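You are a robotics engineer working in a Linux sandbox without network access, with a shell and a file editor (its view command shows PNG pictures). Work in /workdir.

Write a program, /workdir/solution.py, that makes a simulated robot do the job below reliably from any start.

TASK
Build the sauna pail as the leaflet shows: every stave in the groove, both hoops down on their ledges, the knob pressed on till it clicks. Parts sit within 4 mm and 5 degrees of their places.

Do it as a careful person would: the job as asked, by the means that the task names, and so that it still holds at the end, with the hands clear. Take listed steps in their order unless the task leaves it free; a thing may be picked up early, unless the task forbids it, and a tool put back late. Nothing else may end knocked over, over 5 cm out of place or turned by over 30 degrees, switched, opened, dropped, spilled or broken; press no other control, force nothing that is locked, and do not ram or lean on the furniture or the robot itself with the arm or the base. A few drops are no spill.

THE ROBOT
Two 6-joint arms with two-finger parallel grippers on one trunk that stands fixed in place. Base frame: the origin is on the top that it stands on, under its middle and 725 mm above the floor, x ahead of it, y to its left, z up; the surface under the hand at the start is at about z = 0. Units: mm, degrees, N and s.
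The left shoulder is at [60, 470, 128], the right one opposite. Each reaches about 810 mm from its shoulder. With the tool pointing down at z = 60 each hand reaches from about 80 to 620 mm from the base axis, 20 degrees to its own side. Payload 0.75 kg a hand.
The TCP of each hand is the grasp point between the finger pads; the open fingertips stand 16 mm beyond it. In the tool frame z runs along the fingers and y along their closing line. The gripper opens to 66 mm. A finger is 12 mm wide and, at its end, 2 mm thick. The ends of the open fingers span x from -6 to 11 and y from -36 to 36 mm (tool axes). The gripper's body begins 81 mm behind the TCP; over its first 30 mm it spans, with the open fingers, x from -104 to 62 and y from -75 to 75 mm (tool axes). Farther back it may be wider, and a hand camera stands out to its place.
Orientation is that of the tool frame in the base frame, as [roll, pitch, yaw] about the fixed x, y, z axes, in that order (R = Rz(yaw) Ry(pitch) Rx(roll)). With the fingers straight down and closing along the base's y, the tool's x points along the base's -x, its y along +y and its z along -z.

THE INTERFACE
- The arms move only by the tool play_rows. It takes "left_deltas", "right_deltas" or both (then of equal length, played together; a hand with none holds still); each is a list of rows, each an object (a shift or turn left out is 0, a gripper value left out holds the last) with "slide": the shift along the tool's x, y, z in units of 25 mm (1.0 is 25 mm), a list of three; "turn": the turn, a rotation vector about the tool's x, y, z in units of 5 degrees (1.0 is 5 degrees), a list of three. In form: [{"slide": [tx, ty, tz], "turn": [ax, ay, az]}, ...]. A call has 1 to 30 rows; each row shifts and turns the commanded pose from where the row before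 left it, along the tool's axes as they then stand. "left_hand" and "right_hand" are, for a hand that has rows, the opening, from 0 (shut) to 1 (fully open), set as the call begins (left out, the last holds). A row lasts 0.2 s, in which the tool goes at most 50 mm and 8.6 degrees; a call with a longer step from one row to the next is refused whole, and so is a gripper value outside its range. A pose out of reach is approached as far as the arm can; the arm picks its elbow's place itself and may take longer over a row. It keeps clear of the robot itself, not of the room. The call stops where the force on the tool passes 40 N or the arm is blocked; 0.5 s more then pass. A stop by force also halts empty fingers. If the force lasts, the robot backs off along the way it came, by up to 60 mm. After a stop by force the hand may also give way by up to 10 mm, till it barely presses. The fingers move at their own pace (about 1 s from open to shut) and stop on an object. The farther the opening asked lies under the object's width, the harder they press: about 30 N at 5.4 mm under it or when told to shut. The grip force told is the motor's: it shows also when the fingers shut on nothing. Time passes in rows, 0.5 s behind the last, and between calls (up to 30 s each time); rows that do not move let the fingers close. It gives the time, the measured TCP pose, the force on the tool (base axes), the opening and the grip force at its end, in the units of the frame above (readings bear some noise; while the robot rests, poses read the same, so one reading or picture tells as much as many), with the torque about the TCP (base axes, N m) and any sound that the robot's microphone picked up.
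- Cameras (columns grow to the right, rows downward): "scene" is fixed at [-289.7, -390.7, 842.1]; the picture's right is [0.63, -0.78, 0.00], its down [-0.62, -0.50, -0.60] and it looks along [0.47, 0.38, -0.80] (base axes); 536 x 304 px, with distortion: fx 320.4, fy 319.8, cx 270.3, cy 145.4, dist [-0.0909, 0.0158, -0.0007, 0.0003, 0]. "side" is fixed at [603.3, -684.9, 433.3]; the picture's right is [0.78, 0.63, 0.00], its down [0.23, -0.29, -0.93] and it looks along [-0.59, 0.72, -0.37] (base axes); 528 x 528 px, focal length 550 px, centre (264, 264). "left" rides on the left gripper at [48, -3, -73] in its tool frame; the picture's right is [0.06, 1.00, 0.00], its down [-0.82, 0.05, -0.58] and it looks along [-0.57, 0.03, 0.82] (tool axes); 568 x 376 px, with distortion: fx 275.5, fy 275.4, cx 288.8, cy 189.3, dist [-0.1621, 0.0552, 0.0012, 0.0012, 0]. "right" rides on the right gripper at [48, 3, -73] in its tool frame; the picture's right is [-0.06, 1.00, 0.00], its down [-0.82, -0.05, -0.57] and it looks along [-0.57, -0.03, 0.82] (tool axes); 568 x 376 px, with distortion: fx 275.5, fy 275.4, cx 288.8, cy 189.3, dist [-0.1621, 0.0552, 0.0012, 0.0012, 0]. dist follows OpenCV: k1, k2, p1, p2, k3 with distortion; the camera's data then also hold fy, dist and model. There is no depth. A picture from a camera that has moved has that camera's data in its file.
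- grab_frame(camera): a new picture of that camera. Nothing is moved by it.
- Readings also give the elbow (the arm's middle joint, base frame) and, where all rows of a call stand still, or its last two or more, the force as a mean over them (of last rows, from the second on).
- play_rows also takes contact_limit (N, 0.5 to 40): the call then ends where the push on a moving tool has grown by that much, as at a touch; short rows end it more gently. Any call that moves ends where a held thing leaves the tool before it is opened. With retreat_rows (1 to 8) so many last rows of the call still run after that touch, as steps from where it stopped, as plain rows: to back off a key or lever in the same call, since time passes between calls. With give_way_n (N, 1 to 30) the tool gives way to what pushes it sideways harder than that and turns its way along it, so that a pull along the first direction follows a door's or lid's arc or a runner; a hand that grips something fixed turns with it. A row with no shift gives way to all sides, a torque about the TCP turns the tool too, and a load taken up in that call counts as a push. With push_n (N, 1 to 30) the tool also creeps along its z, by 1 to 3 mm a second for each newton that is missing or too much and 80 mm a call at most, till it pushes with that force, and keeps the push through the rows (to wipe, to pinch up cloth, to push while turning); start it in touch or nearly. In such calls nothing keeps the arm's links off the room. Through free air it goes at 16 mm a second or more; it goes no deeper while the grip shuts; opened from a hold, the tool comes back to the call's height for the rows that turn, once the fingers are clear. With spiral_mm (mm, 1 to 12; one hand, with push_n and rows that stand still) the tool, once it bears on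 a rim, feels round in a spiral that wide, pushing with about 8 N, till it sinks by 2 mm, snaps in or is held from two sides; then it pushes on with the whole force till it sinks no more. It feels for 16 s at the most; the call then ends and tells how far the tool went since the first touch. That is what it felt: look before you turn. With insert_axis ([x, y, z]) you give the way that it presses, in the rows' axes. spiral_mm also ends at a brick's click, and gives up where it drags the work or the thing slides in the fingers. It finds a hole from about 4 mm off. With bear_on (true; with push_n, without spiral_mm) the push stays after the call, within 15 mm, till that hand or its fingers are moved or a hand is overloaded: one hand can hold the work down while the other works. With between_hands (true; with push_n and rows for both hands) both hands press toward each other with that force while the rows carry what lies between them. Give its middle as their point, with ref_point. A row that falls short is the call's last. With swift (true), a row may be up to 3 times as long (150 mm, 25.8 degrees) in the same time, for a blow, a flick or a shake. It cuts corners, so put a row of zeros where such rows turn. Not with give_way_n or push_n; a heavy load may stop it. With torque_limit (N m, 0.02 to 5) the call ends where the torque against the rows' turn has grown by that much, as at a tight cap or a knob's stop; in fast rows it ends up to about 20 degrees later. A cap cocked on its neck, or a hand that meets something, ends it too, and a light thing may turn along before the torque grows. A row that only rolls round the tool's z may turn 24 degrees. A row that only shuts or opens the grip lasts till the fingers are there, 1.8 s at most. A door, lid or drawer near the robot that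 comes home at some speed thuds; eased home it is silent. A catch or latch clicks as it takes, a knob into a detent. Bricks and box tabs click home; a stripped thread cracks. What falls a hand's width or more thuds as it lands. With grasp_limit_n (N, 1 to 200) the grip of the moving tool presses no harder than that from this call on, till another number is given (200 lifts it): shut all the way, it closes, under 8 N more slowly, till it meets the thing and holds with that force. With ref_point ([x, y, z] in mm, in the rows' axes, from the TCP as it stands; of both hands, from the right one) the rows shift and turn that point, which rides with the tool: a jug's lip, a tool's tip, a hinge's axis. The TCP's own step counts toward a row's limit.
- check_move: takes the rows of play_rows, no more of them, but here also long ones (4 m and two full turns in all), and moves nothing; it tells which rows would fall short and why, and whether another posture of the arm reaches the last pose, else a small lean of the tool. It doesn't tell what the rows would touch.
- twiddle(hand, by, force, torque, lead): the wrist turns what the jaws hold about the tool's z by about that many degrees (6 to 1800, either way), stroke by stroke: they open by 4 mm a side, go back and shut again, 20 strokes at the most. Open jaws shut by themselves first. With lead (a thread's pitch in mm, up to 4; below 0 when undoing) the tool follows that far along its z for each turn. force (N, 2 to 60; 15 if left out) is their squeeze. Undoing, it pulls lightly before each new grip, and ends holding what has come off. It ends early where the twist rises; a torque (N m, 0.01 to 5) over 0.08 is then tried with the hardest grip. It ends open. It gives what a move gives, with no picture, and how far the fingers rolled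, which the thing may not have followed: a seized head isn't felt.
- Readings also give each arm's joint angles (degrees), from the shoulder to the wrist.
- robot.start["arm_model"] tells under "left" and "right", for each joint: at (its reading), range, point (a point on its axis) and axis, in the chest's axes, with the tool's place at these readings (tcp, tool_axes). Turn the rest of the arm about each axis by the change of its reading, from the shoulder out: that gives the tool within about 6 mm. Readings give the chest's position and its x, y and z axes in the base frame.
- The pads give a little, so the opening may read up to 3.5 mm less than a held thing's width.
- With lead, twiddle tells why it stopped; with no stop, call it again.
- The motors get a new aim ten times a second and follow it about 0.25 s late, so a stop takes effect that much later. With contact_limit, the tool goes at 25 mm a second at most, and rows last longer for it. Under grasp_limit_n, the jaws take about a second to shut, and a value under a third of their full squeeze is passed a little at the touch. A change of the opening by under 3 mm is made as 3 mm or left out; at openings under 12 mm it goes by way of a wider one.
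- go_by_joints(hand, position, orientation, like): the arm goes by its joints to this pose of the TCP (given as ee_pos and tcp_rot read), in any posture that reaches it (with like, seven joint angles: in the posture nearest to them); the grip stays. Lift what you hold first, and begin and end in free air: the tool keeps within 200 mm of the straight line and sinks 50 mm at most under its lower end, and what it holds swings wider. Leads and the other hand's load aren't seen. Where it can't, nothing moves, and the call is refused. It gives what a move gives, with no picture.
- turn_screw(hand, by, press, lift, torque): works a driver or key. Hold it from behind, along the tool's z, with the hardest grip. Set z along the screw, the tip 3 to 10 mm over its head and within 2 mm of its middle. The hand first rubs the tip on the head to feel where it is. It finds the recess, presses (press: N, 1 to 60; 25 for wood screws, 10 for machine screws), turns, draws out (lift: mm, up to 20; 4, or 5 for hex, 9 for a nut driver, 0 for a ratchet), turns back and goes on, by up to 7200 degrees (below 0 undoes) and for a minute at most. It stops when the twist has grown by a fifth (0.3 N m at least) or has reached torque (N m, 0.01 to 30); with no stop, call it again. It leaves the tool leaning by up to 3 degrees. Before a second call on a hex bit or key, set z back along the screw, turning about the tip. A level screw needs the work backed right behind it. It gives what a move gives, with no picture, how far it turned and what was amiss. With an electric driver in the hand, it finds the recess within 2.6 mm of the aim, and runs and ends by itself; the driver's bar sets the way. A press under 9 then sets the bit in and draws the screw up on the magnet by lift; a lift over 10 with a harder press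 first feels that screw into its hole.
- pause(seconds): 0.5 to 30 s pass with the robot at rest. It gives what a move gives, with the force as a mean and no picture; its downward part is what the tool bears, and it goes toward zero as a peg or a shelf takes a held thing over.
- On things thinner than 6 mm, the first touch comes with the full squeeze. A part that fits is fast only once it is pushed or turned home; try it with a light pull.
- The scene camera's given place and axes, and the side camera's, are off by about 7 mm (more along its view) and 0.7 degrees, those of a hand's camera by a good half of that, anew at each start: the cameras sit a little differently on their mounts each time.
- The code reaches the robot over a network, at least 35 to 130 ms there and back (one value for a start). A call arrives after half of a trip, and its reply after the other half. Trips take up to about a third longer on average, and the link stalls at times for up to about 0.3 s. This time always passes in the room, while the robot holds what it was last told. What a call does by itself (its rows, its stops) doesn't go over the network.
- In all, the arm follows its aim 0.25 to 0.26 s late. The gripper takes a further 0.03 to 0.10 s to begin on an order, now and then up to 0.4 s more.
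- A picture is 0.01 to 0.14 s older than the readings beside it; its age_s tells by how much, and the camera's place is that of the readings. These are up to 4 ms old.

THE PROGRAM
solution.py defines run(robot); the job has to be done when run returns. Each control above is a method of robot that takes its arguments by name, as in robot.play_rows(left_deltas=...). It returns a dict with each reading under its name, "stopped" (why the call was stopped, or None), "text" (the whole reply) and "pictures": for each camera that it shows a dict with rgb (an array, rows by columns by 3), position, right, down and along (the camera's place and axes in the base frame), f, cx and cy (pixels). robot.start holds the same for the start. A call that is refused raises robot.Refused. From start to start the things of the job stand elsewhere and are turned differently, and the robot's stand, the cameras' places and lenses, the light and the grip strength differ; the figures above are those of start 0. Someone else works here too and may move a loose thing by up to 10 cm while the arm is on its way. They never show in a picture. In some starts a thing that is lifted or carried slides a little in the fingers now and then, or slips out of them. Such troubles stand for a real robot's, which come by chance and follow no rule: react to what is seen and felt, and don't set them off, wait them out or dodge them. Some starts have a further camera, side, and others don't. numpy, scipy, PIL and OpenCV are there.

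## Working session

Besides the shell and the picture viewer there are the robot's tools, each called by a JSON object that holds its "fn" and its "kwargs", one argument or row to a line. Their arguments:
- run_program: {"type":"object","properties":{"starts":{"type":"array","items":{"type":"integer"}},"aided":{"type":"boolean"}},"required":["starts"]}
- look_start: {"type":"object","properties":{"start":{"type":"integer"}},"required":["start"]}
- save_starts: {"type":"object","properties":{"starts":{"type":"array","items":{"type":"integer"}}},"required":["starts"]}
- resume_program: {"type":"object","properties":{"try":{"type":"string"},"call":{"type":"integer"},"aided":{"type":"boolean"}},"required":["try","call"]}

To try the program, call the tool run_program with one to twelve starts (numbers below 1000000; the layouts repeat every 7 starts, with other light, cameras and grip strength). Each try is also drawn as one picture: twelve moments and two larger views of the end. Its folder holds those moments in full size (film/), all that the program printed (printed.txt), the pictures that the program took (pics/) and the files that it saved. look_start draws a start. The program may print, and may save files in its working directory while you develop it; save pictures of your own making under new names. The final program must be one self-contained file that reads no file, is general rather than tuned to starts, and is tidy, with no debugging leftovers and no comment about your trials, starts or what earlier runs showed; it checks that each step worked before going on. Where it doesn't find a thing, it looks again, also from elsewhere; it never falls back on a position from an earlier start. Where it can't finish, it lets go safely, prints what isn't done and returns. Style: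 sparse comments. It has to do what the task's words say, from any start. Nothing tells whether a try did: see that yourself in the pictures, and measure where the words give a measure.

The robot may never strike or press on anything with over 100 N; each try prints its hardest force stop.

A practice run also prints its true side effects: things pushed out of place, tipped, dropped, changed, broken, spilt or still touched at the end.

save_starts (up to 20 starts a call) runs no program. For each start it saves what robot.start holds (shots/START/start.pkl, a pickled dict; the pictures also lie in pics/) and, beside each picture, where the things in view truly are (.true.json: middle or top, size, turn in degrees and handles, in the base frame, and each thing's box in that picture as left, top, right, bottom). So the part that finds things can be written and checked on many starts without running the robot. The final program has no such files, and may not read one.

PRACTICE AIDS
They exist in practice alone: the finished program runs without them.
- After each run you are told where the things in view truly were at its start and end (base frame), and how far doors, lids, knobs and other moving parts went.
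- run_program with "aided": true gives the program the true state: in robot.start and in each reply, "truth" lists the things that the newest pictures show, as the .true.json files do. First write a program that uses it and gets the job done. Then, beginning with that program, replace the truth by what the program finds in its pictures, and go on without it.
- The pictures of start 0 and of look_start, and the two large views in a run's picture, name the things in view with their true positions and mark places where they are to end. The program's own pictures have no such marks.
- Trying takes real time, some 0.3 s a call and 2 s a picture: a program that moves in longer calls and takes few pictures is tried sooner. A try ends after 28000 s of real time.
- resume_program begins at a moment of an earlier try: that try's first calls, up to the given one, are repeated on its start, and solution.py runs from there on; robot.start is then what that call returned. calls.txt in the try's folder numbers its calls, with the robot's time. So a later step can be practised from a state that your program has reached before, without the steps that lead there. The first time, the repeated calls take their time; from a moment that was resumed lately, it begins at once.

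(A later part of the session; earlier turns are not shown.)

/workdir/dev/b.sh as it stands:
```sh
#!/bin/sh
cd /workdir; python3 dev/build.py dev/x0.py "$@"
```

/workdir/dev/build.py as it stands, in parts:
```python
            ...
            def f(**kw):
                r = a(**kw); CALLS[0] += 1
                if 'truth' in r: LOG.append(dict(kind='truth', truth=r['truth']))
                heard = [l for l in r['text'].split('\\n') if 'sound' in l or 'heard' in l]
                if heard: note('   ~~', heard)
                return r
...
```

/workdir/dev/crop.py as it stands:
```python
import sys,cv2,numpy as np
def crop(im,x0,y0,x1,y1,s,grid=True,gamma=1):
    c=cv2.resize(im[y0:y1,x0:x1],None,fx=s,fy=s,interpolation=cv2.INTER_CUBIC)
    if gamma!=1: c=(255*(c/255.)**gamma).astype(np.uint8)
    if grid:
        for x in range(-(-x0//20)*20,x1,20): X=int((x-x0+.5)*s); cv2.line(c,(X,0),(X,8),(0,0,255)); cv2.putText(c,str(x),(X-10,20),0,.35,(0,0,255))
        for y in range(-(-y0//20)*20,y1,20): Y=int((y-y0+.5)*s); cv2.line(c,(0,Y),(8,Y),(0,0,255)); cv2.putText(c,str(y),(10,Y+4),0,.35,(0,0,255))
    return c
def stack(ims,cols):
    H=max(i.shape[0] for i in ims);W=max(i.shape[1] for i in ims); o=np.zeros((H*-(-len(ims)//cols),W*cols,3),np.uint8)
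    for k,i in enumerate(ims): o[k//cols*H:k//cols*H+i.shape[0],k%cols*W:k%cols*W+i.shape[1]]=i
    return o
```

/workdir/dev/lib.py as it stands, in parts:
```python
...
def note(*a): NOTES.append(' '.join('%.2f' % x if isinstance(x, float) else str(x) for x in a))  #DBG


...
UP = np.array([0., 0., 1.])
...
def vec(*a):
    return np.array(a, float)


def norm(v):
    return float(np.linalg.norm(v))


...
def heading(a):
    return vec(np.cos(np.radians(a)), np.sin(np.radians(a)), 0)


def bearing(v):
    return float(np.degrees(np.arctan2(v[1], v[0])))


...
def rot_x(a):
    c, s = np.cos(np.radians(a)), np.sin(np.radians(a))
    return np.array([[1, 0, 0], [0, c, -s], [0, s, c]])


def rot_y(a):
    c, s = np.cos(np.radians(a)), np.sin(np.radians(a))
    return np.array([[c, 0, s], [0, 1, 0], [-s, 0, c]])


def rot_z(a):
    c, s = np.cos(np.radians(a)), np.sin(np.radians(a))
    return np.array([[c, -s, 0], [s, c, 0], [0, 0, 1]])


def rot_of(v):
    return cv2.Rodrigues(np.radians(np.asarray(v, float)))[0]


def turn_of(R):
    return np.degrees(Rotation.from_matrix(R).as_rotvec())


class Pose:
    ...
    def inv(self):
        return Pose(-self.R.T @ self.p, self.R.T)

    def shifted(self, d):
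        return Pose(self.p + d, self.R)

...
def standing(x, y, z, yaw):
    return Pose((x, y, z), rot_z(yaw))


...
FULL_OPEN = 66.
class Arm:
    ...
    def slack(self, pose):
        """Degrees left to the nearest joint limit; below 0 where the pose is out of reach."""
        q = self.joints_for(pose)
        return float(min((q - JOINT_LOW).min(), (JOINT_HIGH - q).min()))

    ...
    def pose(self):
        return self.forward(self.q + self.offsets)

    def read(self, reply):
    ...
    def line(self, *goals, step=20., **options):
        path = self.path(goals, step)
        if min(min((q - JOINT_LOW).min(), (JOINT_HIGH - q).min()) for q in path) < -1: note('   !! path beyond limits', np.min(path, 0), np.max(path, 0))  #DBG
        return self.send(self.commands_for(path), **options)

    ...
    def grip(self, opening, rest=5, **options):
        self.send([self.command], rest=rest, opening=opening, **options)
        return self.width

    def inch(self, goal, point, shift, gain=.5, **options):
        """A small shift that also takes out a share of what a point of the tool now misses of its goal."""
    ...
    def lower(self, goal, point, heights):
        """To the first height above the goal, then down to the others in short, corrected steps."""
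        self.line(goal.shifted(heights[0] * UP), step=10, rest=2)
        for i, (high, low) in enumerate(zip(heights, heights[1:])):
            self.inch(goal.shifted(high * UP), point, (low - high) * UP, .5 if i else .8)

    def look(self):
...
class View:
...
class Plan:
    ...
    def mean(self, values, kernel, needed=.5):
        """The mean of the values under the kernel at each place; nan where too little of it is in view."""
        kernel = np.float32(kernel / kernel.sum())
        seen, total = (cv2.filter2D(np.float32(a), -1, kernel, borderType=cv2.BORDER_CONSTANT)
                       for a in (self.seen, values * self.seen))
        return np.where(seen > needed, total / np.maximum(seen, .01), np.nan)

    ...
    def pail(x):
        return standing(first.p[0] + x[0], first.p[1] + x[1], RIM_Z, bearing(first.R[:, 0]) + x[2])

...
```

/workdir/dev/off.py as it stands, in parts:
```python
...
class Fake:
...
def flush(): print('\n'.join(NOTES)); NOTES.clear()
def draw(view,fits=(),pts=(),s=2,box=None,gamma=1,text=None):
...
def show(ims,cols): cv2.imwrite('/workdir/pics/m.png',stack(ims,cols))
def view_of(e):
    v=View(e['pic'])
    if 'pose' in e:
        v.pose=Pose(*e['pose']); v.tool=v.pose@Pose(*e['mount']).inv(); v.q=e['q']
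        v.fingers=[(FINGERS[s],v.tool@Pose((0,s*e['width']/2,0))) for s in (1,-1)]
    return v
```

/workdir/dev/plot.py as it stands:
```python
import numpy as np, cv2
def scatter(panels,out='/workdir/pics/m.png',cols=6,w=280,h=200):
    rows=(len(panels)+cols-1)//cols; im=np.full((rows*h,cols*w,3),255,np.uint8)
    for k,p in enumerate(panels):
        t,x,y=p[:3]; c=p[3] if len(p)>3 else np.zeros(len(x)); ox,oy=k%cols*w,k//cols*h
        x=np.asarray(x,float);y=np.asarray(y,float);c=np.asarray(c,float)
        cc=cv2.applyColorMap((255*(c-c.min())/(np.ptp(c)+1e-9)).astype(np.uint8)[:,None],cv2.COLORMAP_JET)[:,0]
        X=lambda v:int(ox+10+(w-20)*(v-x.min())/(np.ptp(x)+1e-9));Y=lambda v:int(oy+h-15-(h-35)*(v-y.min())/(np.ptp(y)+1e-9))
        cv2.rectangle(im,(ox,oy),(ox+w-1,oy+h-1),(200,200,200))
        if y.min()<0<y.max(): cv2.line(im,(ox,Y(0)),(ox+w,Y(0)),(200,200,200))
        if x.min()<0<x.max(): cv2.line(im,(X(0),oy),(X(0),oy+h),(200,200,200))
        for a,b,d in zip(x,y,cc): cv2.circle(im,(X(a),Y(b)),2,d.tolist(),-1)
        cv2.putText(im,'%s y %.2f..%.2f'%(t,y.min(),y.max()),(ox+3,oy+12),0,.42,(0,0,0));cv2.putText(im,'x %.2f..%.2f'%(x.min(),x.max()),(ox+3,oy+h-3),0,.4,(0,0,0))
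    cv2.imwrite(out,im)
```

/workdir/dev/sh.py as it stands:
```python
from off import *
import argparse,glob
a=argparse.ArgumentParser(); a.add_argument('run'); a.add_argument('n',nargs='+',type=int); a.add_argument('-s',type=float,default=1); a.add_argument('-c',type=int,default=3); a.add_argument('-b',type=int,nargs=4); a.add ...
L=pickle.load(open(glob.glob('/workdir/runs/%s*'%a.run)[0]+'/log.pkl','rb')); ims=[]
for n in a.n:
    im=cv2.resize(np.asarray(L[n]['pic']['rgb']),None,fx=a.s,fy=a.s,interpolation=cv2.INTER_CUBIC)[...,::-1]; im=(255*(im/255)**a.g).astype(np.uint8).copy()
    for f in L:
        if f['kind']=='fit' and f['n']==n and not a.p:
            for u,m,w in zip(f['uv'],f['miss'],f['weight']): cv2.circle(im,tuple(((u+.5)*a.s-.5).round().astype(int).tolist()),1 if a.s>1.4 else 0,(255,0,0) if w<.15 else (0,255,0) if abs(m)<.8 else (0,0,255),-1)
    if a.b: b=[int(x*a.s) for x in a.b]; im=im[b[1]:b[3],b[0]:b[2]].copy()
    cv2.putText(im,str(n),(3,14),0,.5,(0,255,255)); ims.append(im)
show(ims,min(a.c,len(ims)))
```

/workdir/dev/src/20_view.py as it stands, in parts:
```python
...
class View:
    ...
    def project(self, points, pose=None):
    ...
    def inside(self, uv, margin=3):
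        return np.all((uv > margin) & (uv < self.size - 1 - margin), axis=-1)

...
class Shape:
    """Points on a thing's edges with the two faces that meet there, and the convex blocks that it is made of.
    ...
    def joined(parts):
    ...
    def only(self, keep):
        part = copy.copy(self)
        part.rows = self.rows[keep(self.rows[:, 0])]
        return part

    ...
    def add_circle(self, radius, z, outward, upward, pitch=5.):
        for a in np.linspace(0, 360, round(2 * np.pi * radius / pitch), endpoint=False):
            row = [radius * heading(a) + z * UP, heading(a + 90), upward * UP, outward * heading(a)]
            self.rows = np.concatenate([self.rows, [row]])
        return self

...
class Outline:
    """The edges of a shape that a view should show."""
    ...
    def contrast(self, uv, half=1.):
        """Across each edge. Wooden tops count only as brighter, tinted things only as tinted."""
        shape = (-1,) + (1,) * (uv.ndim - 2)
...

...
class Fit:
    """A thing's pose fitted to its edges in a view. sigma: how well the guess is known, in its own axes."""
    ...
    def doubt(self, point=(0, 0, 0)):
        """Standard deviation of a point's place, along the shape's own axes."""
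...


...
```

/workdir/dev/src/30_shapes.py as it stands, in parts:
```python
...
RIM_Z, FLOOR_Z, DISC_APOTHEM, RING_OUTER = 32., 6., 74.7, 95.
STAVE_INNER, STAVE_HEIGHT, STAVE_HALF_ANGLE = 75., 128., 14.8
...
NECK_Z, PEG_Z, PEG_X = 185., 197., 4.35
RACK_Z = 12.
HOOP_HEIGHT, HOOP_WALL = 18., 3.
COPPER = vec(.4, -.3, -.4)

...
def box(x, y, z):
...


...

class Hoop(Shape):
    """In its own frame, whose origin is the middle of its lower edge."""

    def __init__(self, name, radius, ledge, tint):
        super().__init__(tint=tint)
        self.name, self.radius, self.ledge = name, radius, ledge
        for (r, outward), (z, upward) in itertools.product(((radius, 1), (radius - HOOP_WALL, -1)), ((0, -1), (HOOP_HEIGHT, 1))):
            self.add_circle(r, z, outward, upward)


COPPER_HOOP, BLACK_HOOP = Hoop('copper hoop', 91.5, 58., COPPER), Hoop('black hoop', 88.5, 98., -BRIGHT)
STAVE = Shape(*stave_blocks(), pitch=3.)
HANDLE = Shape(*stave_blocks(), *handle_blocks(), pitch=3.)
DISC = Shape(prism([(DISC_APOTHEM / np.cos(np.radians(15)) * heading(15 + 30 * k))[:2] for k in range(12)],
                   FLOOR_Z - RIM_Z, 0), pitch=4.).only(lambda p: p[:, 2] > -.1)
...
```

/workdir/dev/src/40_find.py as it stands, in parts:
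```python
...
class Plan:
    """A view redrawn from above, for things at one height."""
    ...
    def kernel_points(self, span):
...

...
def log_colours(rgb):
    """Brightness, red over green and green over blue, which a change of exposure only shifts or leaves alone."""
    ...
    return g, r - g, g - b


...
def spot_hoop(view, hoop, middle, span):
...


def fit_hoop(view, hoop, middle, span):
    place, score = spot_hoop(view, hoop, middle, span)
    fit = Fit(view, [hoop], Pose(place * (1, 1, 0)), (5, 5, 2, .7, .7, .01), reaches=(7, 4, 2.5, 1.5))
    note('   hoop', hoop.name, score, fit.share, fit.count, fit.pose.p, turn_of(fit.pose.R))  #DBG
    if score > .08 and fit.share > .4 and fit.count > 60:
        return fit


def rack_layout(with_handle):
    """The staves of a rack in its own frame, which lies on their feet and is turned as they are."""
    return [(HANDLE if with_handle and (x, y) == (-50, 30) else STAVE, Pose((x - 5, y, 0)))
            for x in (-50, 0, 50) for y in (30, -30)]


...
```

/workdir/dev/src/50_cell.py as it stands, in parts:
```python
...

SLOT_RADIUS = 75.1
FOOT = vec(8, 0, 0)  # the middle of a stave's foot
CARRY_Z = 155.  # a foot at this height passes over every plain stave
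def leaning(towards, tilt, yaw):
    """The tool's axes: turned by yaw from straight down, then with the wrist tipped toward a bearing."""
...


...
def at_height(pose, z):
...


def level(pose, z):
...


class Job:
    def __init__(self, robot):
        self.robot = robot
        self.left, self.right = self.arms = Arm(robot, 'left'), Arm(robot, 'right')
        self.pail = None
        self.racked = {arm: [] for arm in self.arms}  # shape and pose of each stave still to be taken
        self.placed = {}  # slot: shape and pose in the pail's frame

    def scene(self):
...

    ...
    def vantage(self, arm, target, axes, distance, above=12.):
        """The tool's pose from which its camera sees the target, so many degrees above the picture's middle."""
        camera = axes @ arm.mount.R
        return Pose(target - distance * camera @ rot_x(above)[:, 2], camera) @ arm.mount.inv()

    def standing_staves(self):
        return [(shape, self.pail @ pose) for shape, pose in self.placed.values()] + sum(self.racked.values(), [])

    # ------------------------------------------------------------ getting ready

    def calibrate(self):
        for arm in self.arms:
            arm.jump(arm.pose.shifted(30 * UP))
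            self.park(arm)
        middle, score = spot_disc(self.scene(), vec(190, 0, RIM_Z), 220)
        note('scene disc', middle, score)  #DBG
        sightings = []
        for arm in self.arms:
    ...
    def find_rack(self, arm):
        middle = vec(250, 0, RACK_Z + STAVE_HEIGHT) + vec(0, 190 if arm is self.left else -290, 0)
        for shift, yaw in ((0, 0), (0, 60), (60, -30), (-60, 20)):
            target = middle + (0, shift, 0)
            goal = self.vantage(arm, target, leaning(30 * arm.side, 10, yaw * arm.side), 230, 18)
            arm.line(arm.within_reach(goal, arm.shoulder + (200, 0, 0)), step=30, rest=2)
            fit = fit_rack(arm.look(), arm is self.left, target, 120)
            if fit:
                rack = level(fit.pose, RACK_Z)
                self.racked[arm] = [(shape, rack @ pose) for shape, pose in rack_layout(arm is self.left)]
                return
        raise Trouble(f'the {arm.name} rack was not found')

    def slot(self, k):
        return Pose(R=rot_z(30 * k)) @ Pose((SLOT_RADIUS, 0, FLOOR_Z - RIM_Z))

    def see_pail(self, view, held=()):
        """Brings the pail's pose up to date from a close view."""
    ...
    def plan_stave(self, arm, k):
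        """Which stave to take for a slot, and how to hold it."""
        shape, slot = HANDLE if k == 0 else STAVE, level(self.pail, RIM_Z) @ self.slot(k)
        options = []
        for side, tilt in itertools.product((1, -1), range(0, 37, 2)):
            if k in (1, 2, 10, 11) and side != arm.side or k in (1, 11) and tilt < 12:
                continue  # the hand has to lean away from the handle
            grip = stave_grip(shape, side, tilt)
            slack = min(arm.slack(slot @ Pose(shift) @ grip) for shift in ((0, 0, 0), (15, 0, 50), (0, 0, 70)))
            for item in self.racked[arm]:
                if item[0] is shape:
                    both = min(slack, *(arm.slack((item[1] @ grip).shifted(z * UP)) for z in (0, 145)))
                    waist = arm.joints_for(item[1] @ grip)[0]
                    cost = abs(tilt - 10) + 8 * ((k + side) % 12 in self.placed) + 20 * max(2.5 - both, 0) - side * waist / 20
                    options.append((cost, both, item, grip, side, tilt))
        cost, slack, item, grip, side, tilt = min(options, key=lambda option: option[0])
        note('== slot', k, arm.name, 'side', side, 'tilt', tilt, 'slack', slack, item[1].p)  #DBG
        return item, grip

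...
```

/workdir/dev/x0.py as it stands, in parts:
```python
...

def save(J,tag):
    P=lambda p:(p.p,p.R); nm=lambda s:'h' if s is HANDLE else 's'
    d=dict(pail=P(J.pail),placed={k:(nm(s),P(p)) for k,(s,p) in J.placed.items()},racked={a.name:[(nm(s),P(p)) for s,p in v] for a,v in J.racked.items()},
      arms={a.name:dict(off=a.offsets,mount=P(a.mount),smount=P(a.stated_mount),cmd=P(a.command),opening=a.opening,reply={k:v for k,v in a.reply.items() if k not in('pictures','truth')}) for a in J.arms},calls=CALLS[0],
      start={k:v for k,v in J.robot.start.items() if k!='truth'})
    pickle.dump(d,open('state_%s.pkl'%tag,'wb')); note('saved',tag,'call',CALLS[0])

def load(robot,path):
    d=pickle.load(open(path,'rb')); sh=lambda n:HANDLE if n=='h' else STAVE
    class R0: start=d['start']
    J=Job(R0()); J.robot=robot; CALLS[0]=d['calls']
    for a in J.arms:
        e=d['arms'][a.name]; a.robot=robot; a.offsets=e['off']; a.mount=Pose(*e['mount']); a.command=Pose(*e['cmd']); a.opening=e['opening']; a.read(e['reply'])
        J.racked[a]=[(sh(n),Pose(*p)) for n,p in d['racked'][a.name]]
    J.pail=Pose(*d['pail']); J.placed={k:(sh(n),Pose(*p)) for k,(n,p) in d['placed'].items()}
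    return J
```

```bash
cd /workdir/dev; tail -2 ../runs/019_start1/calls.txt; python3 - <<'EOF'
p='src/30_shapes.py'; s=open(p).read()
s=s.replace("HOOP_HEIGHT, HOOP_WALL = 18., 3.","HOOP_HEIGHT, HOOP_WALL = 18., 2.4\nSLOT_RADIUS, TOP_Z = 75.1, FLOOR_Z + STAVE_HEIGHT")
s=s.replace('''        for (r, outward), (z, upward) in itertools.product(((radius, 1), (radius - HOOP_WALL, -1)), ((0, -1), (HOOP_HEIGHT, 1))):
            self.add_circle(r, z, outward, upward)
''','''        self.add_circle(radius, 17.5, 1, 1).add_circle(radius, .8, 1, -1)
        self.add_circle(radius - HOOP_WALL, HOOP_HEIGHT, -1, 1).add_circle(radius - 1.6, 0, -1, -1)
''')
s=s.replace("class Hoop(Shape):",'''def slot(k):
    """A stave's place in the pail's frame, whose origin is the middle of the disc's top."""
    return Pose(R=rot_z(30 * k)) @ Pose((SLOT_RADIUS, 0, FLOOR_Z - RIM_Z))


class Hoop(Shape):''')
s=s.replace("DISC = Shape(","""WALL = Shape.joined([(HANDLE.only(lambda p: p[:, 2] > STAVE_HEIGHT + 1), slot(0))] + [
    (STAVE.only(lambda p: (p[:, 2] > STAVE_HEIGHT - .1) & (abs(p[:, 1]) < 18)), slot(k)) for k in range(1, 12)])
DISC = Shape(""",1)
open(p,'w').write(s)
p='src/50_cell.py'; s=open(p).read()
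s=s.replace("SLOT_RADIUS = 75.1\n","").replace('''    def slot(self, k):
        return Pose(R=rot_z(30 * k)) @ Pose((SLOT_RADIUS, 0, FLOOR_Z - RIM_Z))

''','').replace("shape, slot = HANDLE if k == 0 else STAVE,","shape, place = HANDLE if k == 0 else STAVE,").replace("arm.slack(slot @ Pose(shift)","arm.slack(place @ Pose(shift)").replace("self.slot(","slot(")
open(p,'w').write(s)
p='src/20_view.py'; s=open(p).read()
s+='''

def best_of(view, shape, poses, others=()):
    """Of poses that show the same edges as the first, the one at which these have the most contrast."""
    outline = Outline(view, shape, poses[0], others)
    if not len(outline.points):
        return poses[0]
    uv = view.project(np.stack([pose(outline.points) for pose in poses], 1))
    return poses[(np.sqrt(np.clip(outline.contrast(uv, 1.8), 0, 90)) * view.inside(uv)).mean(0).argmax()]
'''
open(p,'w').write(s)
EOF
cat >> src/60_hoops.py <<'EOF'

    def watch(self, arm):
        """Brings a free hand to where its camera overlooks the pail."""
        axes = leaning(90 * arm.side, 30, -90 * arm.side)
        arm.line(self.vantage(arm, at_height(self.pail, 135).p, axes, 285, 14), step=30, rest=2, opening=FULL_OPEN)

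    def see_wall(self, view):
        fit = Fit(view, [WALL], level(self.pail, RIM_Z), (4, 4, 2, .4, .4, 1.5), reaches=(6, 4, 2.5, 1.5))
        note('   wall', fit.share, fit.count, fit.pose(vec(0, 0, TOP_Z - RIM_Z)), turn_of(fit.pose.R), '+-', fit.doubt((0, 0, 102)))  #DBG
        self.pail = fit.pose

    def see_hoop(self, view, hoop, guess, sigma=(3, 3, 3, 1.5, 1.5, .01), start=None):
        fit = Fit(view, [hoop], guess, sigma, [(WALL, self.pail)], reaches=(7, 4, 2.5, 1.5), start=start)
        rel = self.pail.inv() @ fit.pose  #DBG
        note('   hoop', fit.share, fit.count, self.pail.R @ rel.p + (0, 0, RIM_Z), 'tilt', self.pail.R @ np.degrees(np.cross(UP, rel.R[:, 2])), '+-', fit.doubt())  #DBG
        return fit

    def hoop_on_wall(self, view, hoop):
        ticks = np.arange(-6, 6.1, 1.5)
        poses = [self.pail @ Pose((0, 0, z - RIM_Z), rot_of((a, b, 0)))
                 for z in np.arange(FLOOR_Z + hoop.ledge - 2, TOP_Z + 3, 2) for a in ticks for b in ticks]
        guess = best_of(view, hoop, [self.pail @ Pose((0, 0, 85 - RIM_Z))] + poses, [(WALL, self.pail)])
        return self.see_hoop(view, hoop, guess, (1.5, 1.5, 4, 2, 2, .01))
EOF
cat > x6.py <<'EOF'

def run(robot):
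    J=load(robot,'/workdir/runs/019_start1/state_over.pkl'); L,R=J.arms
    held=Pose(*pickle.load(open('/workdir/runs/019_start1/held.pkl','rb'))); hoop=COPPER_HOOP
    yaw=bearing((L.pose@held).R[:,0])
    def tool(z,shift=(0,0,0)): return Pose(J.pail(vec(0,0,z-RIM_Z))+shift,rot_x(1)@J.pail.R@rot_z(yaw-bearing(J.pail.R[:,0])))@held.inv()
    J.watch(R)
    def see():
        v=R.look(); J.see_wall(v); return L.pose.inv()@J.see_hoop(v,hoop,L.pose@held).pose
    J.see_wall(R.look())
    L.line(tool(160,6*J.pail.R[:,0]),step=12,rest=2); held=see()
    L.line(tool(150),tool(142),step=8,rest=2); held=see()
    L.lower(tool(127),held.p,(13,9,4,0)); held=see()
    save(J,'down')
    L.grip(14); v=R.look(); J.see_wall(v); J.hoop_on_wall(v,hoop)
    L.line(L.pose.shifted(100*UP)); J.watch(L)
    for a in J.arms: v=a.look(); J.see_wall(v); J.hoop_on_wall(v,hoop)
    save(J,'copper')
EOF
./b.sh dev/x6.py; python3 -c "import lib"
```

```text
455 681.8 s play_rows
456 681.8 s grab_frame
```

{"fn": "resume_program", "kwargs": {
  "try": "019_start1",
  "call": 448,
  "aided": true
}}

```text
start 1: the program ran to its end; ended at 666 s after 0 calls; force stops 0; side effects: sp wide is still touched; picture: runs/020_start1/film.png
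truly, at the start (base frame, mm): pail bottom middle [207.0, -26.0, 16.0], turned -95.0 degrees; handle stave middle [319.0, 233.0, 111.0], turned -106.0 degrees; stave middle [306.0, 185.0, 76.0], turned -106.0 degrees; stave middle [292.0, 137.0, 76.0], turned -106.0 degrees; stave middle [261.0, 249.0, 76.0], turned -106.0 degrees; stave middle [248.0, 201.0, 76.0], turned -106.0 degrees; stave middle [234.0, 153.0, 76.0], turned -106.0 degrees; stave middle [323.0, -232.0, 76.0], turned -93.0 degrees; stave middle [321.0, -282.0, 76.0], turned -93.0 degrees; stave middle [319.0, -332.0, 76.0], turned -93.0 degrees; stave middle [263.0, -229.0, 76.0], turned -93.0 degrees; stave middle [261.0, -279.0, 76.0], turned -93.0 degrees; stave middle [259.0, -329.0, 76.0], turned -93.0 degrees; copper hoop middle [73.0, 193.0, 9.0], turned -90.0 degrees; black hoop middle [71.0, -279.0, 9.0], turned -100.0 degrees; grip knob middle [67.0, -137.0, 14.0], turned -73.0 degrees
truly, at the end (base frame, mm): pail bottom middle [246.0, -22.0, 16.0], turned -74.0 degrees; handle stave middle [326.0, 2.0, 105.0], turned 17.0 degrees; stave middle [166.0, 0.0, 70.0], turned 166.0 degrees; stave middle [266.0, 58.0, 70.0], turned 75.0 degrees; stave middle [187.0, 37.0, 70.0], turned 135.0 degrees; stave middle [224.0, 58.0, 70.0], turned 105.0 degrees; stave middle [303.0, 38.0, 70.0], turned 46.0 degrees; stave middle [228.0, -104.0, 70.0], turned -104.0 degrees; stave middle [307.0, -78.0, 70.0], turned -43.0 degrees; stave middle [327.0, -41.0, 70.0], turned -14.0 degrees; stave middle [165.0, -44.0, 70.0], turned -164.0 degrees; stave middle [188.0, -82.0, 70.0], turned -134.0 degrees; stave middle [270.0, -102.0, 70.0], turned -74.0 degrees; copper hoop middle [245.0, -21.0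, 232.0], turned -5.0 degrees; black hoop middle [71.0, -279.0, 9.0], turned -100.0 degrees; grip knob middle [67.0, -137.0, 14.0], turned -73.0 degrees
Traceback (most recent call last):
  File "solution.py", line 1096, in run
    _run(Counted())
    ~~~~^^^^^^^^^^^
  File "solution.py", line 1063, in run
    J=load(robot,'/workdir/runs/019_start1/state_over.pkl'); L,R=J.arms
  File "solution.py", line 1055, in load
    J=Job(R0()); J.robot=robot; CALLS[0]=d['calls']
  File "solution.py", line 768, in __init__
    self.left, self.right = self.arms = Arm(robot, 'left'), Arm(robot, 'right')
                                        ~~~^^^^^^^^^^^^^^^
  File "solution.py", line 126, in __init__
    self.stated_mount = self.reading.inv() @ picture_pose(start['pictures'][name])
                                                          ~~~~~~~~~~~~~~~~~^^^^^^
KeyError: 'left'
```

```bash
cd /workdir/dev; sed -i "s/start={k:v for k,v in J.robot.start.items() if k!='truth'})/start={k:v for k,v in getattr(J,'_start',J.robot.start).items() if k!='truth'},extra={k:P(v) if isinstance(v,Pose) else v for k,v in extra.items()})/; s/def save(J,tag):/def save(J,tag,**extra):/; s/J=Job(R0()); J.robot=robot;/J=Job(R0()); J._start=d['start']; J.extra={k:Pose(*v) if isinstance(v,tuple) else v for k,v in d.get('extra',{}).items()}; J.robot=robot;/" x0.py
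python3 - <<'EOF'
import pickle
d=pickle.load(open('/workdir/runs/019_start1/state_over.pkl','rb')); d['start']=pickle.load(open('/workdir/runs/018_start1/state_staves.pkl','rb'))['start']
pickle.dump(d,open('/workdir/runs/019_start1/state_over.pkl','wb'))
EOF
sed -i "s/save(J,'down')/save(J,'down',held=held)/" x6.py; ./b.sh dev/x6.py
```

```text
(no output)
```

{"fn": "resume_program", "kwargs": {
  "try": "019_start1",
  "call": 448,
  "aided": true
}}

```text
start 1: the program ran to its end; ended at 690 s after 17 calls; force stops 0; side effects: none; picture: runs/021_start1/film.png
truly, at the start (base frame, mm): pail bottom middle [207.0, -26.0, 16.0], turned -95.0 degrees; handle stave middle [319.0, 233.0, 111.0], turned -106.0 degrees; stave middle [306.0, 185.0, 76.0], turned -106.0 degrees; stave middle [292.0, 137.0, 76.0], turned -106.0 degrees; stave middle [261.0, 249.0, 76.0], turned -106.0 degrees; stave middle [248.0, 201.0, 76.0], turned -106.0 degrees; stave middle [234.0, 153.0, 76.0], turned -106.0 degrees; stave middle [323.0, -232.0, 76.0], turned -93.0 degrees; stave middle [321.0, -282.0, 76.0], turned -93.0 degrees; stave middle [319.0, -332.0, 76.0], turned -93.0 degrees; stave middle [263.0, -229.0, 76.0], turned -93.0 degrees; stave middle [261.0, -279.0, 76.0], turned -93.0 degrees; stave middle [259.0, -329.0, 76.0], turned -93.0 degrees; copper hoop middle [73.0, 193.0, 9.0], turned -90.0 degrees; black hoop middle [71.0, -279.0, 9.0], turned -100.0 degrees; grip knob middle [67.0, -137.0, 14.0], turned -73.0 degrees
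truly, at the end (base frame, mm): pail bottom middle [246.0, -22.0, 16.0], turned -74.0 degrees; handle stave middle [325.0, 1.0, 105.0], turned 16.0 degrees; stave middle [166.0, -1.0, 70.0], turned 166.0 degrees; stave middle [266.0, 58.0, 70.0], turned 76.0 degrees; stave middle [187.0, 36.0, 70.0], turned 135.0 degrees; stave middle [223.0, 58.0, 70.0], turned 106.0 degrees; stave middle [303.0, 37.0, 70.0], turned 46.0 degrees; stave middle [227.0, -103.0, 70.0], turned -103.0 degrees; stave middle [306.0, -79.0, 70.0], turned -44.0 degrees; stave middle [327.0, -42.0, 70.0], turned -13.0 degrees; stave middle [165.0, -45.0, 70.0], turned -164.0 degrees; stave middle [188.0, -82.0, 70.0], turned -134.0 degrees; stave middle [270.0, -102.0, 70.0], turned -74.0 degrees; copper hoop middle [246.0, -22.0, 73.0], turned -4.0 degrees; black hoop middle [71.0, -279.0, 9.0], turned -100.0 degrees; grip knob middle [67.0, -137.0, 14.0], turned -73.0 degrees
```

```bash
cd /workdir/dev; cat > last.sh <<'EOF'
#!/bin/sh
# last.sh [sh.py options]: notes and pictures of the newest run
r=$(ls -d /workdir/runs/* | tail -1); cut -c1-170 $r/notes.txt
cd /workdir/dev; python3 sh.py $(basename $r) $(grep -o "pic [0-9]*" $r/notes.txt | cut -d' ' -f2 | tail -${N:-12}) "$@"
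EOF
chmod +x last.sh; ./last.sh -c 4 -s 1.5 -b 130 0 450 240
```

```text
   pic 3 right call 450
   wall 0.62 178 [243.3  -26.74 134.38] [ 0.03  0.11 16.59] +- [0.13 0.25 0.21]
   pic 8 right call 452
   wall 0.83 239 [243.2  -26.75 134.27] [ 0.1   0.03 16.19] +- [0.15 0.27 0.24]
   hoop 0.70 121 [  0.4    1.97 157.67] tilt [ 2.78 -0.   -0.  ] +- [0.4  0.14 0.34]
   pic 14 right call 454
   wall 0.64 185 [243.19 -26.27 133.98] [ 0.14  0.05 16.32] +- [0.18 0.28 0.25]
   hoop 0.80 160 [  1.1   -0.64 137.4 ] tilt [ 1.53  0.2  -0.  ] +- [0.31 0.12 0.28]
     inch [-0. -0. -4.] -> [ 0.43 -0.2   0.45] [0.16 0.1  0.03]
     inch [-0. -0. -5.] -> [-0.09  0.19  1.26] [0.13 0.1  0.04]
     inch [-0. -0. -4.] -> [-0.55  0.14  2.54] [0.02 0.04 0.08]
   pic 26 right call 459
   wall 0.72 209 [243.42 -26.36 134.26] [ 0.1   0.08 16.29] +- [0.13 0.24 0.22]
   hoop 0.71 119 [  0.01   0.92 128.66] tilt [ 1.3   0.07 -0.  ] +- [0.33 0.13 0.29]
saved down call 459
   pic 32 right call 461
   wall 0.90 260 [243.5  -25.73 133.59] [ 0.17  0.09 16.18] +- [0.12 0.23 0.21]
   hoop 0.33 3 [-0.28  0.2  68.21] tilt [ 1.66 -1.26 -0.01] +- [0.78 1.17 3.76]
   pic 40 left call 464
   wall 0.98 246 [242.72 -25.53 134.42] [ 0.    0.01 16.47] +- [0.09 0.26 0.24]
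   hoop 0.68 13 [ 0.11 -0.13 66.45] tilt [-0.48  1.6   0.  ] +- [0.63 1.09 2.29]
   pic 44 right call 465
   wall 0.95 277 [243.5  -25.77 133.69] [ 0.13  0.09 16.26] +- [0.12 0.23 0.21]
   hoop 0.87 13 [ 0.29  0.38 70.12] tilt [0.66 0.87 0.  ] +- [0.49 0.85 2.64]
saved copper call 465
```

View /workdir/pics/m.png

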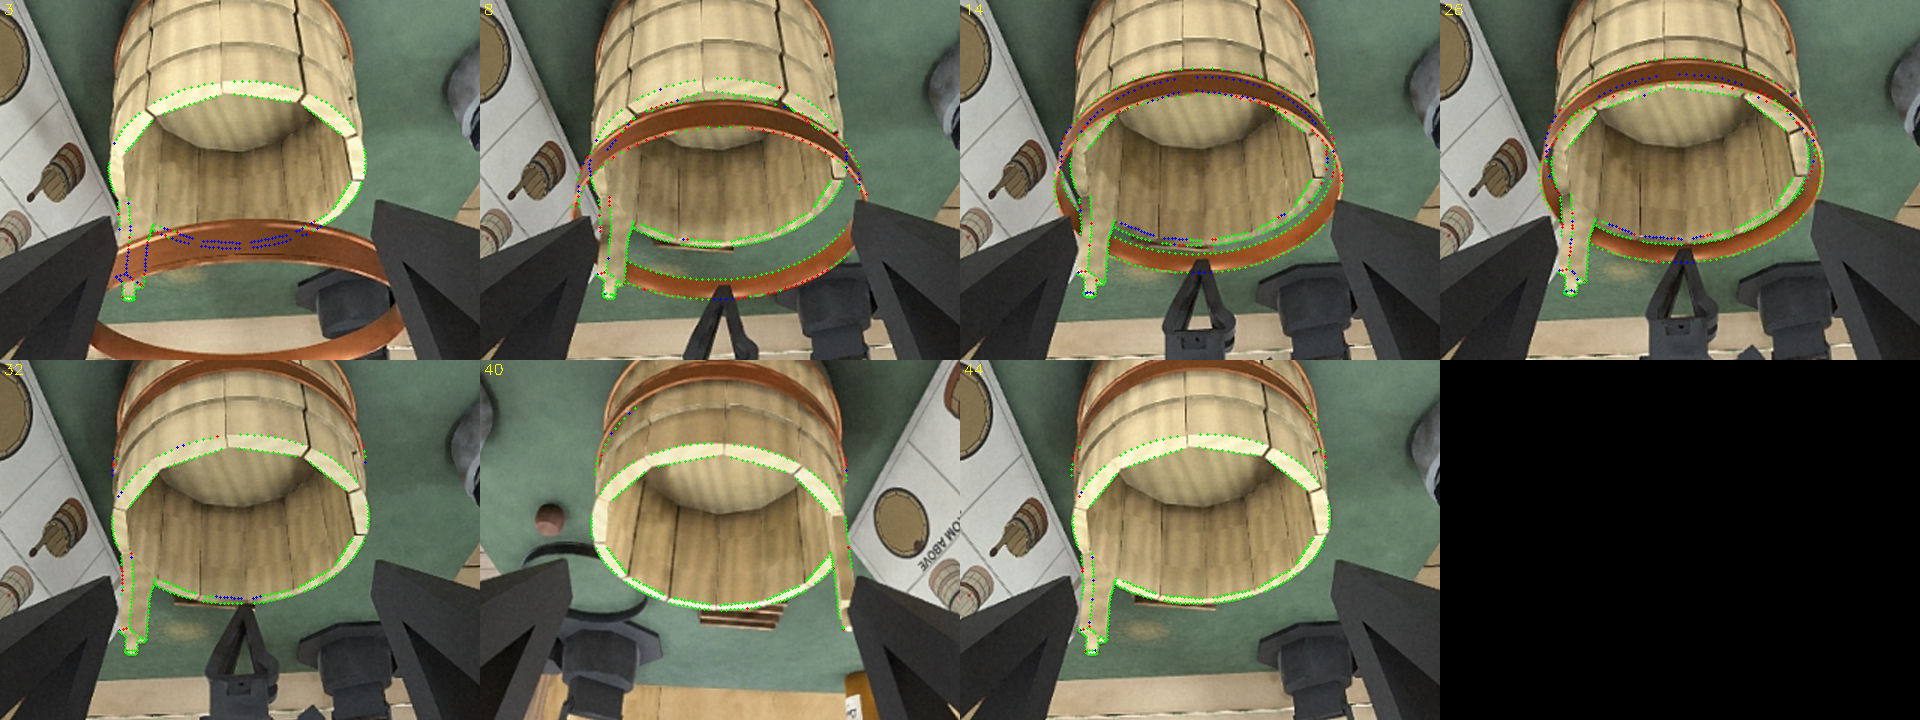

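```bash
cd /workdir/dev; cat > t6.py <<'EOF'
from off import *
L=pickle.load(open('/workdir/runs/013_start1/log.pkl','rb')); M=pickle.load(open('/workdir/runs/018_start1/log.pkl','rb')); K=pickle.load(open('/workdir/runs/021_start1/log.pkl','rb'))
ims=[draw(view_of(L[65]),s=5,box=(235,120,335,220),gamma=.8),draw(view_of(M[486]),s=10,box=(192,65,242,115),gamma=.8),draw(view_of(K[40]),s=10,box=(150,80,200,130),gamma=.8)]
show(ims,3)
v=view_of(L[65]); print(v.rgb[165:175,280:290].mean((0,1)),v.rgb[200:205,280:290].mean((0,1)),v.rgb[100:110,280:290].mean((0,1)),v.pose.p)
EOF
python3 t6.py
```

```text
[129.11 108.1   98.62] [59.22 47.38 42.08] [111.92 135.76 118.46] [  90.17 -183.78  124.77]
```

View /workdir/pics/m.png

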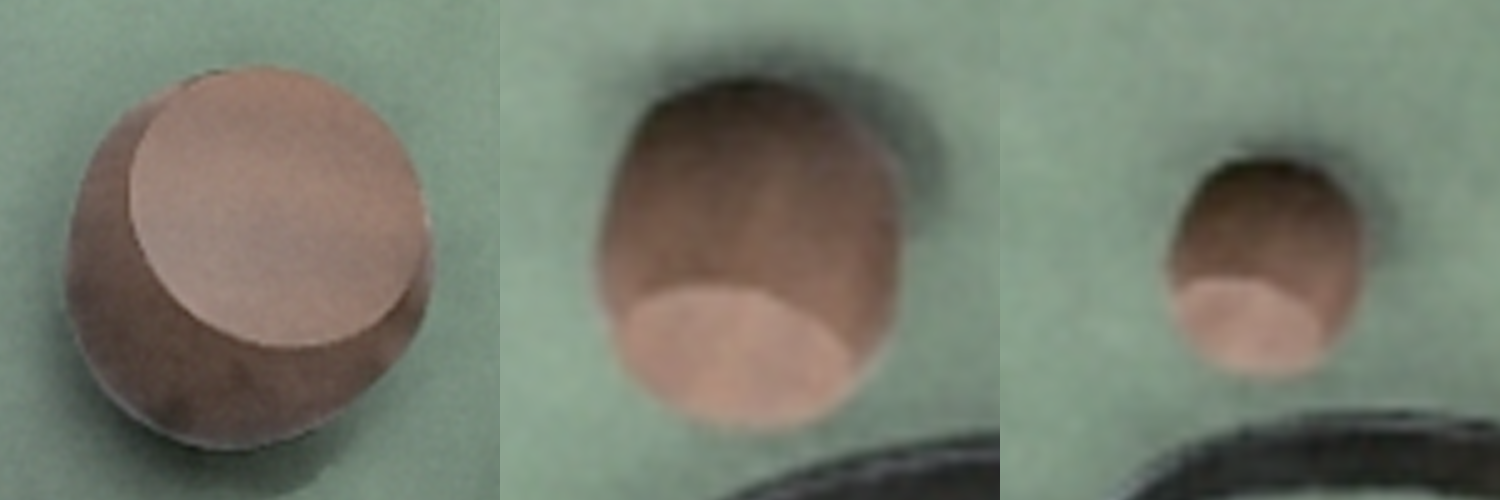

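```bash
cd /workdir/dev; python3 - <<'EOF'
p='src/30_shapes.py'; s=open(p).read()
s=s.replace("COPPER = vec(.4, -.3, -.4)","KNOB_HEIGHT = 28.\nCOPPER, RED_BROWN = vec(.4, -.3, -.4), vec(.5, -.8, -.05)")
s=s.replace("DISC = Shape(","""WALL.margin = -.5
KNOB = Shape([(11.5 + 4 * np.sin(np.pi * t)) * heading(a) + KNOB_HEIGHT * t * UP
              for t in np.linspace(0, 1, 9) for a in range(0, 360, 12)], tint=RED_BROWN)
DISC = Shape(""",1)
s+="""HAND_BODY = np.array(box((-24, 20), (-47, 47), [-42]) + box((-28, 28), (-75, -40, 0, 40, 75), (-75, -111))
                     + box([62], (-14, 14), (-60, -90)) + box((-104, -65), (-25, 25), (-81, -130))
                     + box((-35, 35), (-35, 35), (-150, -200)), float)
"""
open(p,'w').write(s)
p='src/40_find.py'; s=open(p).read()
s=s.replace("def rack_layout(",'''def spot_knob(view, middle, span):
    plan = Plan(view, middle, span + 40, KNOB_HEIGHT / 2, 2.)
    _, red, yellow = log_colours(plan.rgb)
    tone = red - .5 * yellow
    points = plan.kernel_points(36)
    r, way = np.linalg.norm(points, axis=-1), np.arctan2(points[..., 1], points[..., 0]) // (np.pi / 3)
    around = np.sort(np.nan_to_num([plan.mean(tone, (r > 24) & (r < 34) & (way == i)) for i in range(-3, 3)]), axis=0)
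    return plan.best(plan.mean(tone, r < 13, .8) - around[-2], middle, span)


def fit_knob(view, middle, span):
    place, score = spot_knob(view, middle, span)
    fit = Fit(view, [KNOB], Pose(place * (1, 1, 0)), (5, 5, 1.5, .5, .5, .01), reaches=(9, 5, 3, 1.5))
    note('   knob', score, fit.share, fit.count, fit.pose.p, turn_of(fit.pose.R))  #DBG
    if score > .12 and fit.share > .5:
        return fit


def rack_layout(''',1)
s=s.replace('fit.share > .4 and fit.count > 60','fit.share > .5 and fit.count > 60')
open(p,'w').write(s)
p='src/50_cell.py'; s=open(p).read()
s=s.replace('''    # ------------------------------------------------------------ getting ready
''','''    def room(self, tool):
        """How far the hand's body keeps from the table, the trunk, the racks and the pail."""
        columns = [((0, 0), 45, 500), (self.pail.p, RING_OUTER, TOP_Z if self.placed else RIM_Z)]
        columns += [(rack.p, 90, RACK_Z + (STAVE_HEIGHT if self.racked[arm] else 20)) for arm, rack in self.racks.items()]
        if self.placed:
            columns.append(((self.pail @ slot(0)).p, 28, FLOOR_Z + PEG_Z))
        points = tool(HAND_BODY)
        return min(points[:, 2].min(), *(np.maximum(np.linalg.norm(points[:, :2] - middle[:2], axis=1) - radius,
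                                                    points[:, 2] - top).min() for middle, radius, top in columns))

    def strain(self, arm, *tools):
        """A cost for poses that are out of reach or too near to something."""
        return (20 * max(2 - min(map(arm.slack, tools)), 0) + 4 * max(10 - min(map(self.room, tools)), 0))

    # ------------------------------------------------------------ getting ready
''')
s=s.replace("        self.pail = None\n","        self.pail, self.racks = None, {}\n")
s=s.replace("rack = level(fit.pose, RACK_Z)\n","rack = self.racks[arm] = level(fit.pose, RACK_Z)\n")
open(p,'w').write(s)
p='x0.py'; s=open(p).read()
s=s.replace("d=dict(pail=P(J.pail),","d=dict(racks={a.name:P(p) for a,p in J.racks.items()},pail=P(J.pail),")
s=s.replace("    J.pail=Pose(*d['pail']);","    J.racks={a:Pose(*d.get('racks',{'left':((277,193,12),np.eye(3)),'right':((291,-280,12),np.eye(3))})[a.name]) for a in J.arms if a.name in d.get('racks',('left','right'))}\n    J.pail=Pose(*d['pail']);")
open(p,'w').write(s)
EOF
cat > src/60_hoops.py <<'EOF'

    # ------------------------------------------------------------ hoops

    def watch(self, arm, height=125.):
        """Brings a free hand to where its camera overlooks the pail."""
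        axes = leaning(90 * arm.side, 33, -90 * arm.side)
        arm.line(self.vantage(arm, at_height(self.pail, height).p, axes, 290, 14), step=30, rest=2, opening=FULL_OPEN)

    def see_wall(self, view):
        fit = Fit(view, [WALL], level(self.pail, RIM_Z), (4, 4, 2, .4, .4, 1.5), reaches=(6, 4, 2.5, 1.5))
        note('   wall', fit.share, fit.count, fit.pose(vec(0, 0, TOP_Z - RIM_Z)), turn_of(fit.pose.R), '+-', fit.doubt((0, 0, 102)))  #DBG
        self.pail = fit.pose

    def see_hoop(self, view, hoop, guess, sigma=(3, 3, 3, 1.5, 1.5, .01), start=None):
        fit = Fit(view, [hoop], guess, sigma, [(WALL, self.pail)], reaches=(7, 4, 2.5, 1.5), start=start)
        rel = self.pail.inv() @ fit.pose  #DBG
        note('   hoop', fit.share, fit.count, self.pail.R @ rel.p + (0, 0, RIM_Z), 'tilt', self.pail.R @ np.degrees(np.cross(UP, rel.R[:, 2])), '+-', fit.doubt())  #DBG
        return fit

    def hoop_on_wall(self, view, hoop):
        ticks = np.arange(-6, 6.1, 1.5)
        poses = [self.pail @ Pose((0, 0, z - RIM_Z), rot_of((a, b, 0)))
                 for z in np.arange(FLOOR_Z + hoop.ledge - 2, TOP_Z + 3, 2) for a in ticks for b in ticks]
        guess = best_of(view, hoop, [self.pail @ Pose((0, 0, 104 - RIM_Z))] + poses, [(WALL, self.pail)])
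        return self.see_hoop(view, hoop, guess, (1, 1, 4, 2, 2, .01))

    def find_hoop(self, arm, hoop):
        middle, score = spot_hoop(self.scene(), hoop, vec(70, 240 * arm.side, 0), 170)
        note('scene hoop', middle, score)  #DBG
        goals = (self.vantage(arm, middle, leaning(0, tilt, 0), 280, 14) for tilt in range(10, 50, 5))
        arm.line(next(goal for goal in goals if arm.slack(goal) > 1), step=30, rest=2, opening=FULL_OPEN)
        return level(fit_hoop(arm.look(), hoop, middle, 110).pose, 0)

    def plan_hoop(self, arm, hoop, middle):
        """The hoop turned so that its x points to where it is pinched, the grip, and that bearing over the pail."""
        options = []
        for side, tilt in itertools.product((1, -1), range(0, 36, 5)):
            grip = Pose((hoop.radius - 1.4, 0, 9 + 7 * np.sin(np.radians(tilt))),
                        leaning(90 * side, tilt, 90 * side - 180)) @ Pose((-3, 0, -16))
            pick = min((self.strain(arm, *(standing(*middle[:2], z, a) @ grip for z in (0, 70))) + abs(a) / 10, a)
                       for a in range(-120, 121, 10))
            put = min((self.strain(arm, *(standing(*self.pail.p[:2], z, a * arm.side) @ grip for z in (125, 225)))
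                       + abs(a - 90) / 3, a * arm.side) for a in range(60, 131, 10))
            options.append((pick[0] + put[0] + tilt, side, tilt, standing(*middle[:2], 0, pick[1]), grip, put[1]))
        best = min(options, key=lambda option: option[0])
        note('== hoop', best[:3], bearing(best[3].R[:, 0]), best[5])  #DBG
        return best[3:]

    def take_hoop(self, arm, hoop, pose, grip):
        arm.line((pose @ grip).shifted(130 * UP), (pose @ grip).shifted(45 * UP), step=25, opening=26, rest=2)
        fit = Fit(arm.look(), [hoop], pose, (3, 3, 2, .3, .3, .01), reaches=(9, 5, 3, 1.5))
        note('   near', fit.share, fit.count, fit.pose.p - pose.p)  #DBG
        pose = level(fit.pose, fit.pose.p[2])
        arm.lower(pose @ grip, vec(0, 0, 12), (18, 11, 5, 0))
        held = arm.pose.inv() @ pose
        held = held.shifted((grip.inv().p - held.p) * (0, 1, 0))
        note('   width', arm.grip(0))  #DBG
        arm.line(arm.pose.shifted(25 * UP), step=6)
        return held

    def set_hoop(self, arm, hoop, held, towards):
        other = self.left if arm is self.right else self.right

        def tool(z, shift):
            """With the side that is not held a little lower, so that it goes on first."""
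            axes = rot_z(towards) @ rot_y(-1.2)
            return Pose(self.pail(vec(0, 0, z - RIM_Z)) + shift, axes) @ held.inv()

        def seen():
            view = other.look()
            self.see_wall(view)
            return arm.pose.inv() @ self.see_hoop(view, hoop, arm.pose @ held).pose

        start = arm.pose @ held
        arm.line(at_height(start, 70) @ held.inv(), standing(170, 270 * arm.side, 225, 30 * arm.side) @ held.inv(),
                 tool(225, 8 * self.pail.R[:, 0]), step=20, rest=2)
        self.watch(other)
        held = seen()
        arm.line(tool(170, 8 * self.pail.R[:, 0]), step=12, rest=2)
        held = seen()
        arm.line(tool(156, 2 * self.pail.R[:, 0]), tool(147, 0), step=6, rest=2)
        held = seen()
        arm.lower(tool(136, -.7 * heading(towards)), held.p, (8, 4.5, 1.5))
        held = seen()
        arm.inch(tool(137.5, -.3 * heading(towards)), held.p, -5 * UP)
        arm.inch(tool(132.5, 0), held.p, -5 * UP)
        held = seen()
        arm.grip(14)
        arm.line(arm.pose.shifted(100 * UP))
        self.watch(arm, 100)
        for eye in self.arms:
            view = eye.look()
            self.see_wall(view)
            self.hoop_on_wall(view, hoop)

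    def hoop(self, arm, hoop):
        pose, grip, towards = self.plan_hoop(arm, hoop, self.find_hoop(arm, hoop).p)
        self.set_hoop(arm, hoop, self.take_hoop(arm, hoop, pose, grip), towards)
EOF
cat > src/70_knob.py <<'EOF'

    # ------------------------------------------------------------ knob

    def plan_knob(self, arm, middle):
        """The tool's pose to take the knob with."""
        options = []
        for towards, tilt in itertools.product(range(-90, 61, 5), range(0, 66, 2)):
            tool = Pose(at_height(Pose(middle), 15).p, leaning(towards, tilt, towards - 180)) @ Pose((-3, 0, -7))
            options.append((self.strain(arm, tool, tool.shifted(40 * UP), tool @ Pose((0, 0, -30))) + tilt, towards, tilt, tool))
        best = min(options, key=lambda option: option[0])
        note('== knob', best[:3], arm.slack(best[3]), self.room(best[3]))  #DBG
        return best[3]
EOF
./b.sh dev/x6.py; cat > t8.py <<'EOF'
from off import *
import json,glob,time
for n in range(20):
    F=Fake(n); v=View(F.start['pictures']['scene'])
    t=json.load(open(glob.glob('/workdir/shots/%d/pics/*scene.true.json'%n)[0])); t=t['things'] if isinstance(t,dict) else t
    C=lambda nm:vec(*[x['centre'] for x in t if x['name']==nm][0])
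    p,s=spot_knob(v,vec(40,-120,0),170); print(n,(p-C('grip knob'))[:2],round(float(s),2),end='; ' if n>6 else '\n')
    if n<7:
        J=Job(F); J.pail=standing(*(C('pail bottom')[:2]+(41,5)),RIM_Z,15); J.placed={0:0}
        S=np.array([x['centre'] for x in t if 'stave' in x['name']]); J.racks={J.left:Pose(S[S[:,1]>0].mean(0)),J.right:Pose(S[S[:,1]<0].mean(0))}
        t0=time.time(); J.plan_knob(J.right,C('grip knob')); t1=time.time(); J.plan_hoop(J.left,COPPER_HOOP,C('copper hoop')); J.plan_hoop(J.right,BLACK_HOOP,C('black hoop')); flush()
print(t1-t0,time.time()-t1)
L=pickle.load(open('/workdir/runs/013_start1/log.pkl','rb')); ims=[]
for n in (58,60,63,65):
    v=view_of(L[n]); f=fit_knob(v,vec(40,-120,0),120); flush()
    if f: u=v.project(f.pose(vec(0,0,14))); ims.append(draw(v,[f],s=4,box=(u[0]-50,u[1]-50,u[0]+50,u[1]+50)))
show(ims,4)
EOF
python3 t8.py
```

```text
0 [ 6. -7.] 0.36
== knob (46, -25, 46) 2.19 19.10
== hoop (0.0, 1, 0) 0.00 90
== hoop (17.559531421081545, -1, 15) 0.00 -90
1 [-3. -1.] 0.36
== knob (26, -30, 26) 2.07 23.53
== hoop (0.0, 1, 0) 0.00 90
== hoop (0.0, 1, 0) 0.00 -90
2 [-30. -12.] 0.28
== knob (38, -25, 38) 2.29 27.73
== hoop (0.0, 1, 0) 0.00 90
== hoop (0.0, 1, 0) 0.00 -90
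3 [-3. 23.] 0.36
== knob (50, -20, 50) 2.03 12.87
== hoop (0.0, 1, 0) 0.00 90
== hoop (0.0, 1, 0) 0.00 -90
4 [-5. 13.] 0.18
== knob (48, -25, 48) 2.12 15.99
== hoop (0.0, 1, 0) 0.00 90
== hoop (0.0, 1, 0) 0.00 -90
5 [9. 4.] 0.34
== knob (48, -25, 48) 2.47 15.99
== hoop (0.0, 1, 0) 0.00 90
== hoop (0.0, 1, 0) 0.00 -90
6 [10.  6.] 0.39
== knob (40, -30, 40) 2.17 10.03
== hoop (18.0, -1, 15) 30.00 90
== hoop (10.0, -1, 10) 0.00 -90
7 [-12.  -7.] 0.33; 8 [9. 3.] 0.32; 9 [112.  10.] 0.16; 10 [7. 3.] 0.23; 11 [ 9. 11.] 0.36; 12 [-19.  18.] 0.23; 13 [8. 0.] 0.37; 14 [-8.  9.] 0.36; 15 [-9. -5.] 0.34; 16 [148.  -8.] 0.11; 17 [-1. -3.] 0.36; 18 [175.   3.] 0.14; 19 [-25.   8.] 0.22; 0.540536642074585 1.1566243171691895
   knob 0.384543 0.89 39 [  64.42 -140.81    1.15] [-0.06  0.   -0.  ]
   knob 0.38214666 0.86 31 [  63.93 -139.91    0.93] [-0.01  0.01  0.  ]
   knob 0.39374566 0.60 25 [  64.31 -140.76    1.86] [-0.01  0.03  0.  ]
   knob 0.39191836 0.55 23 [  64.06 -140.57    1.93] [ 0.03  0.01 -0.  ]
```

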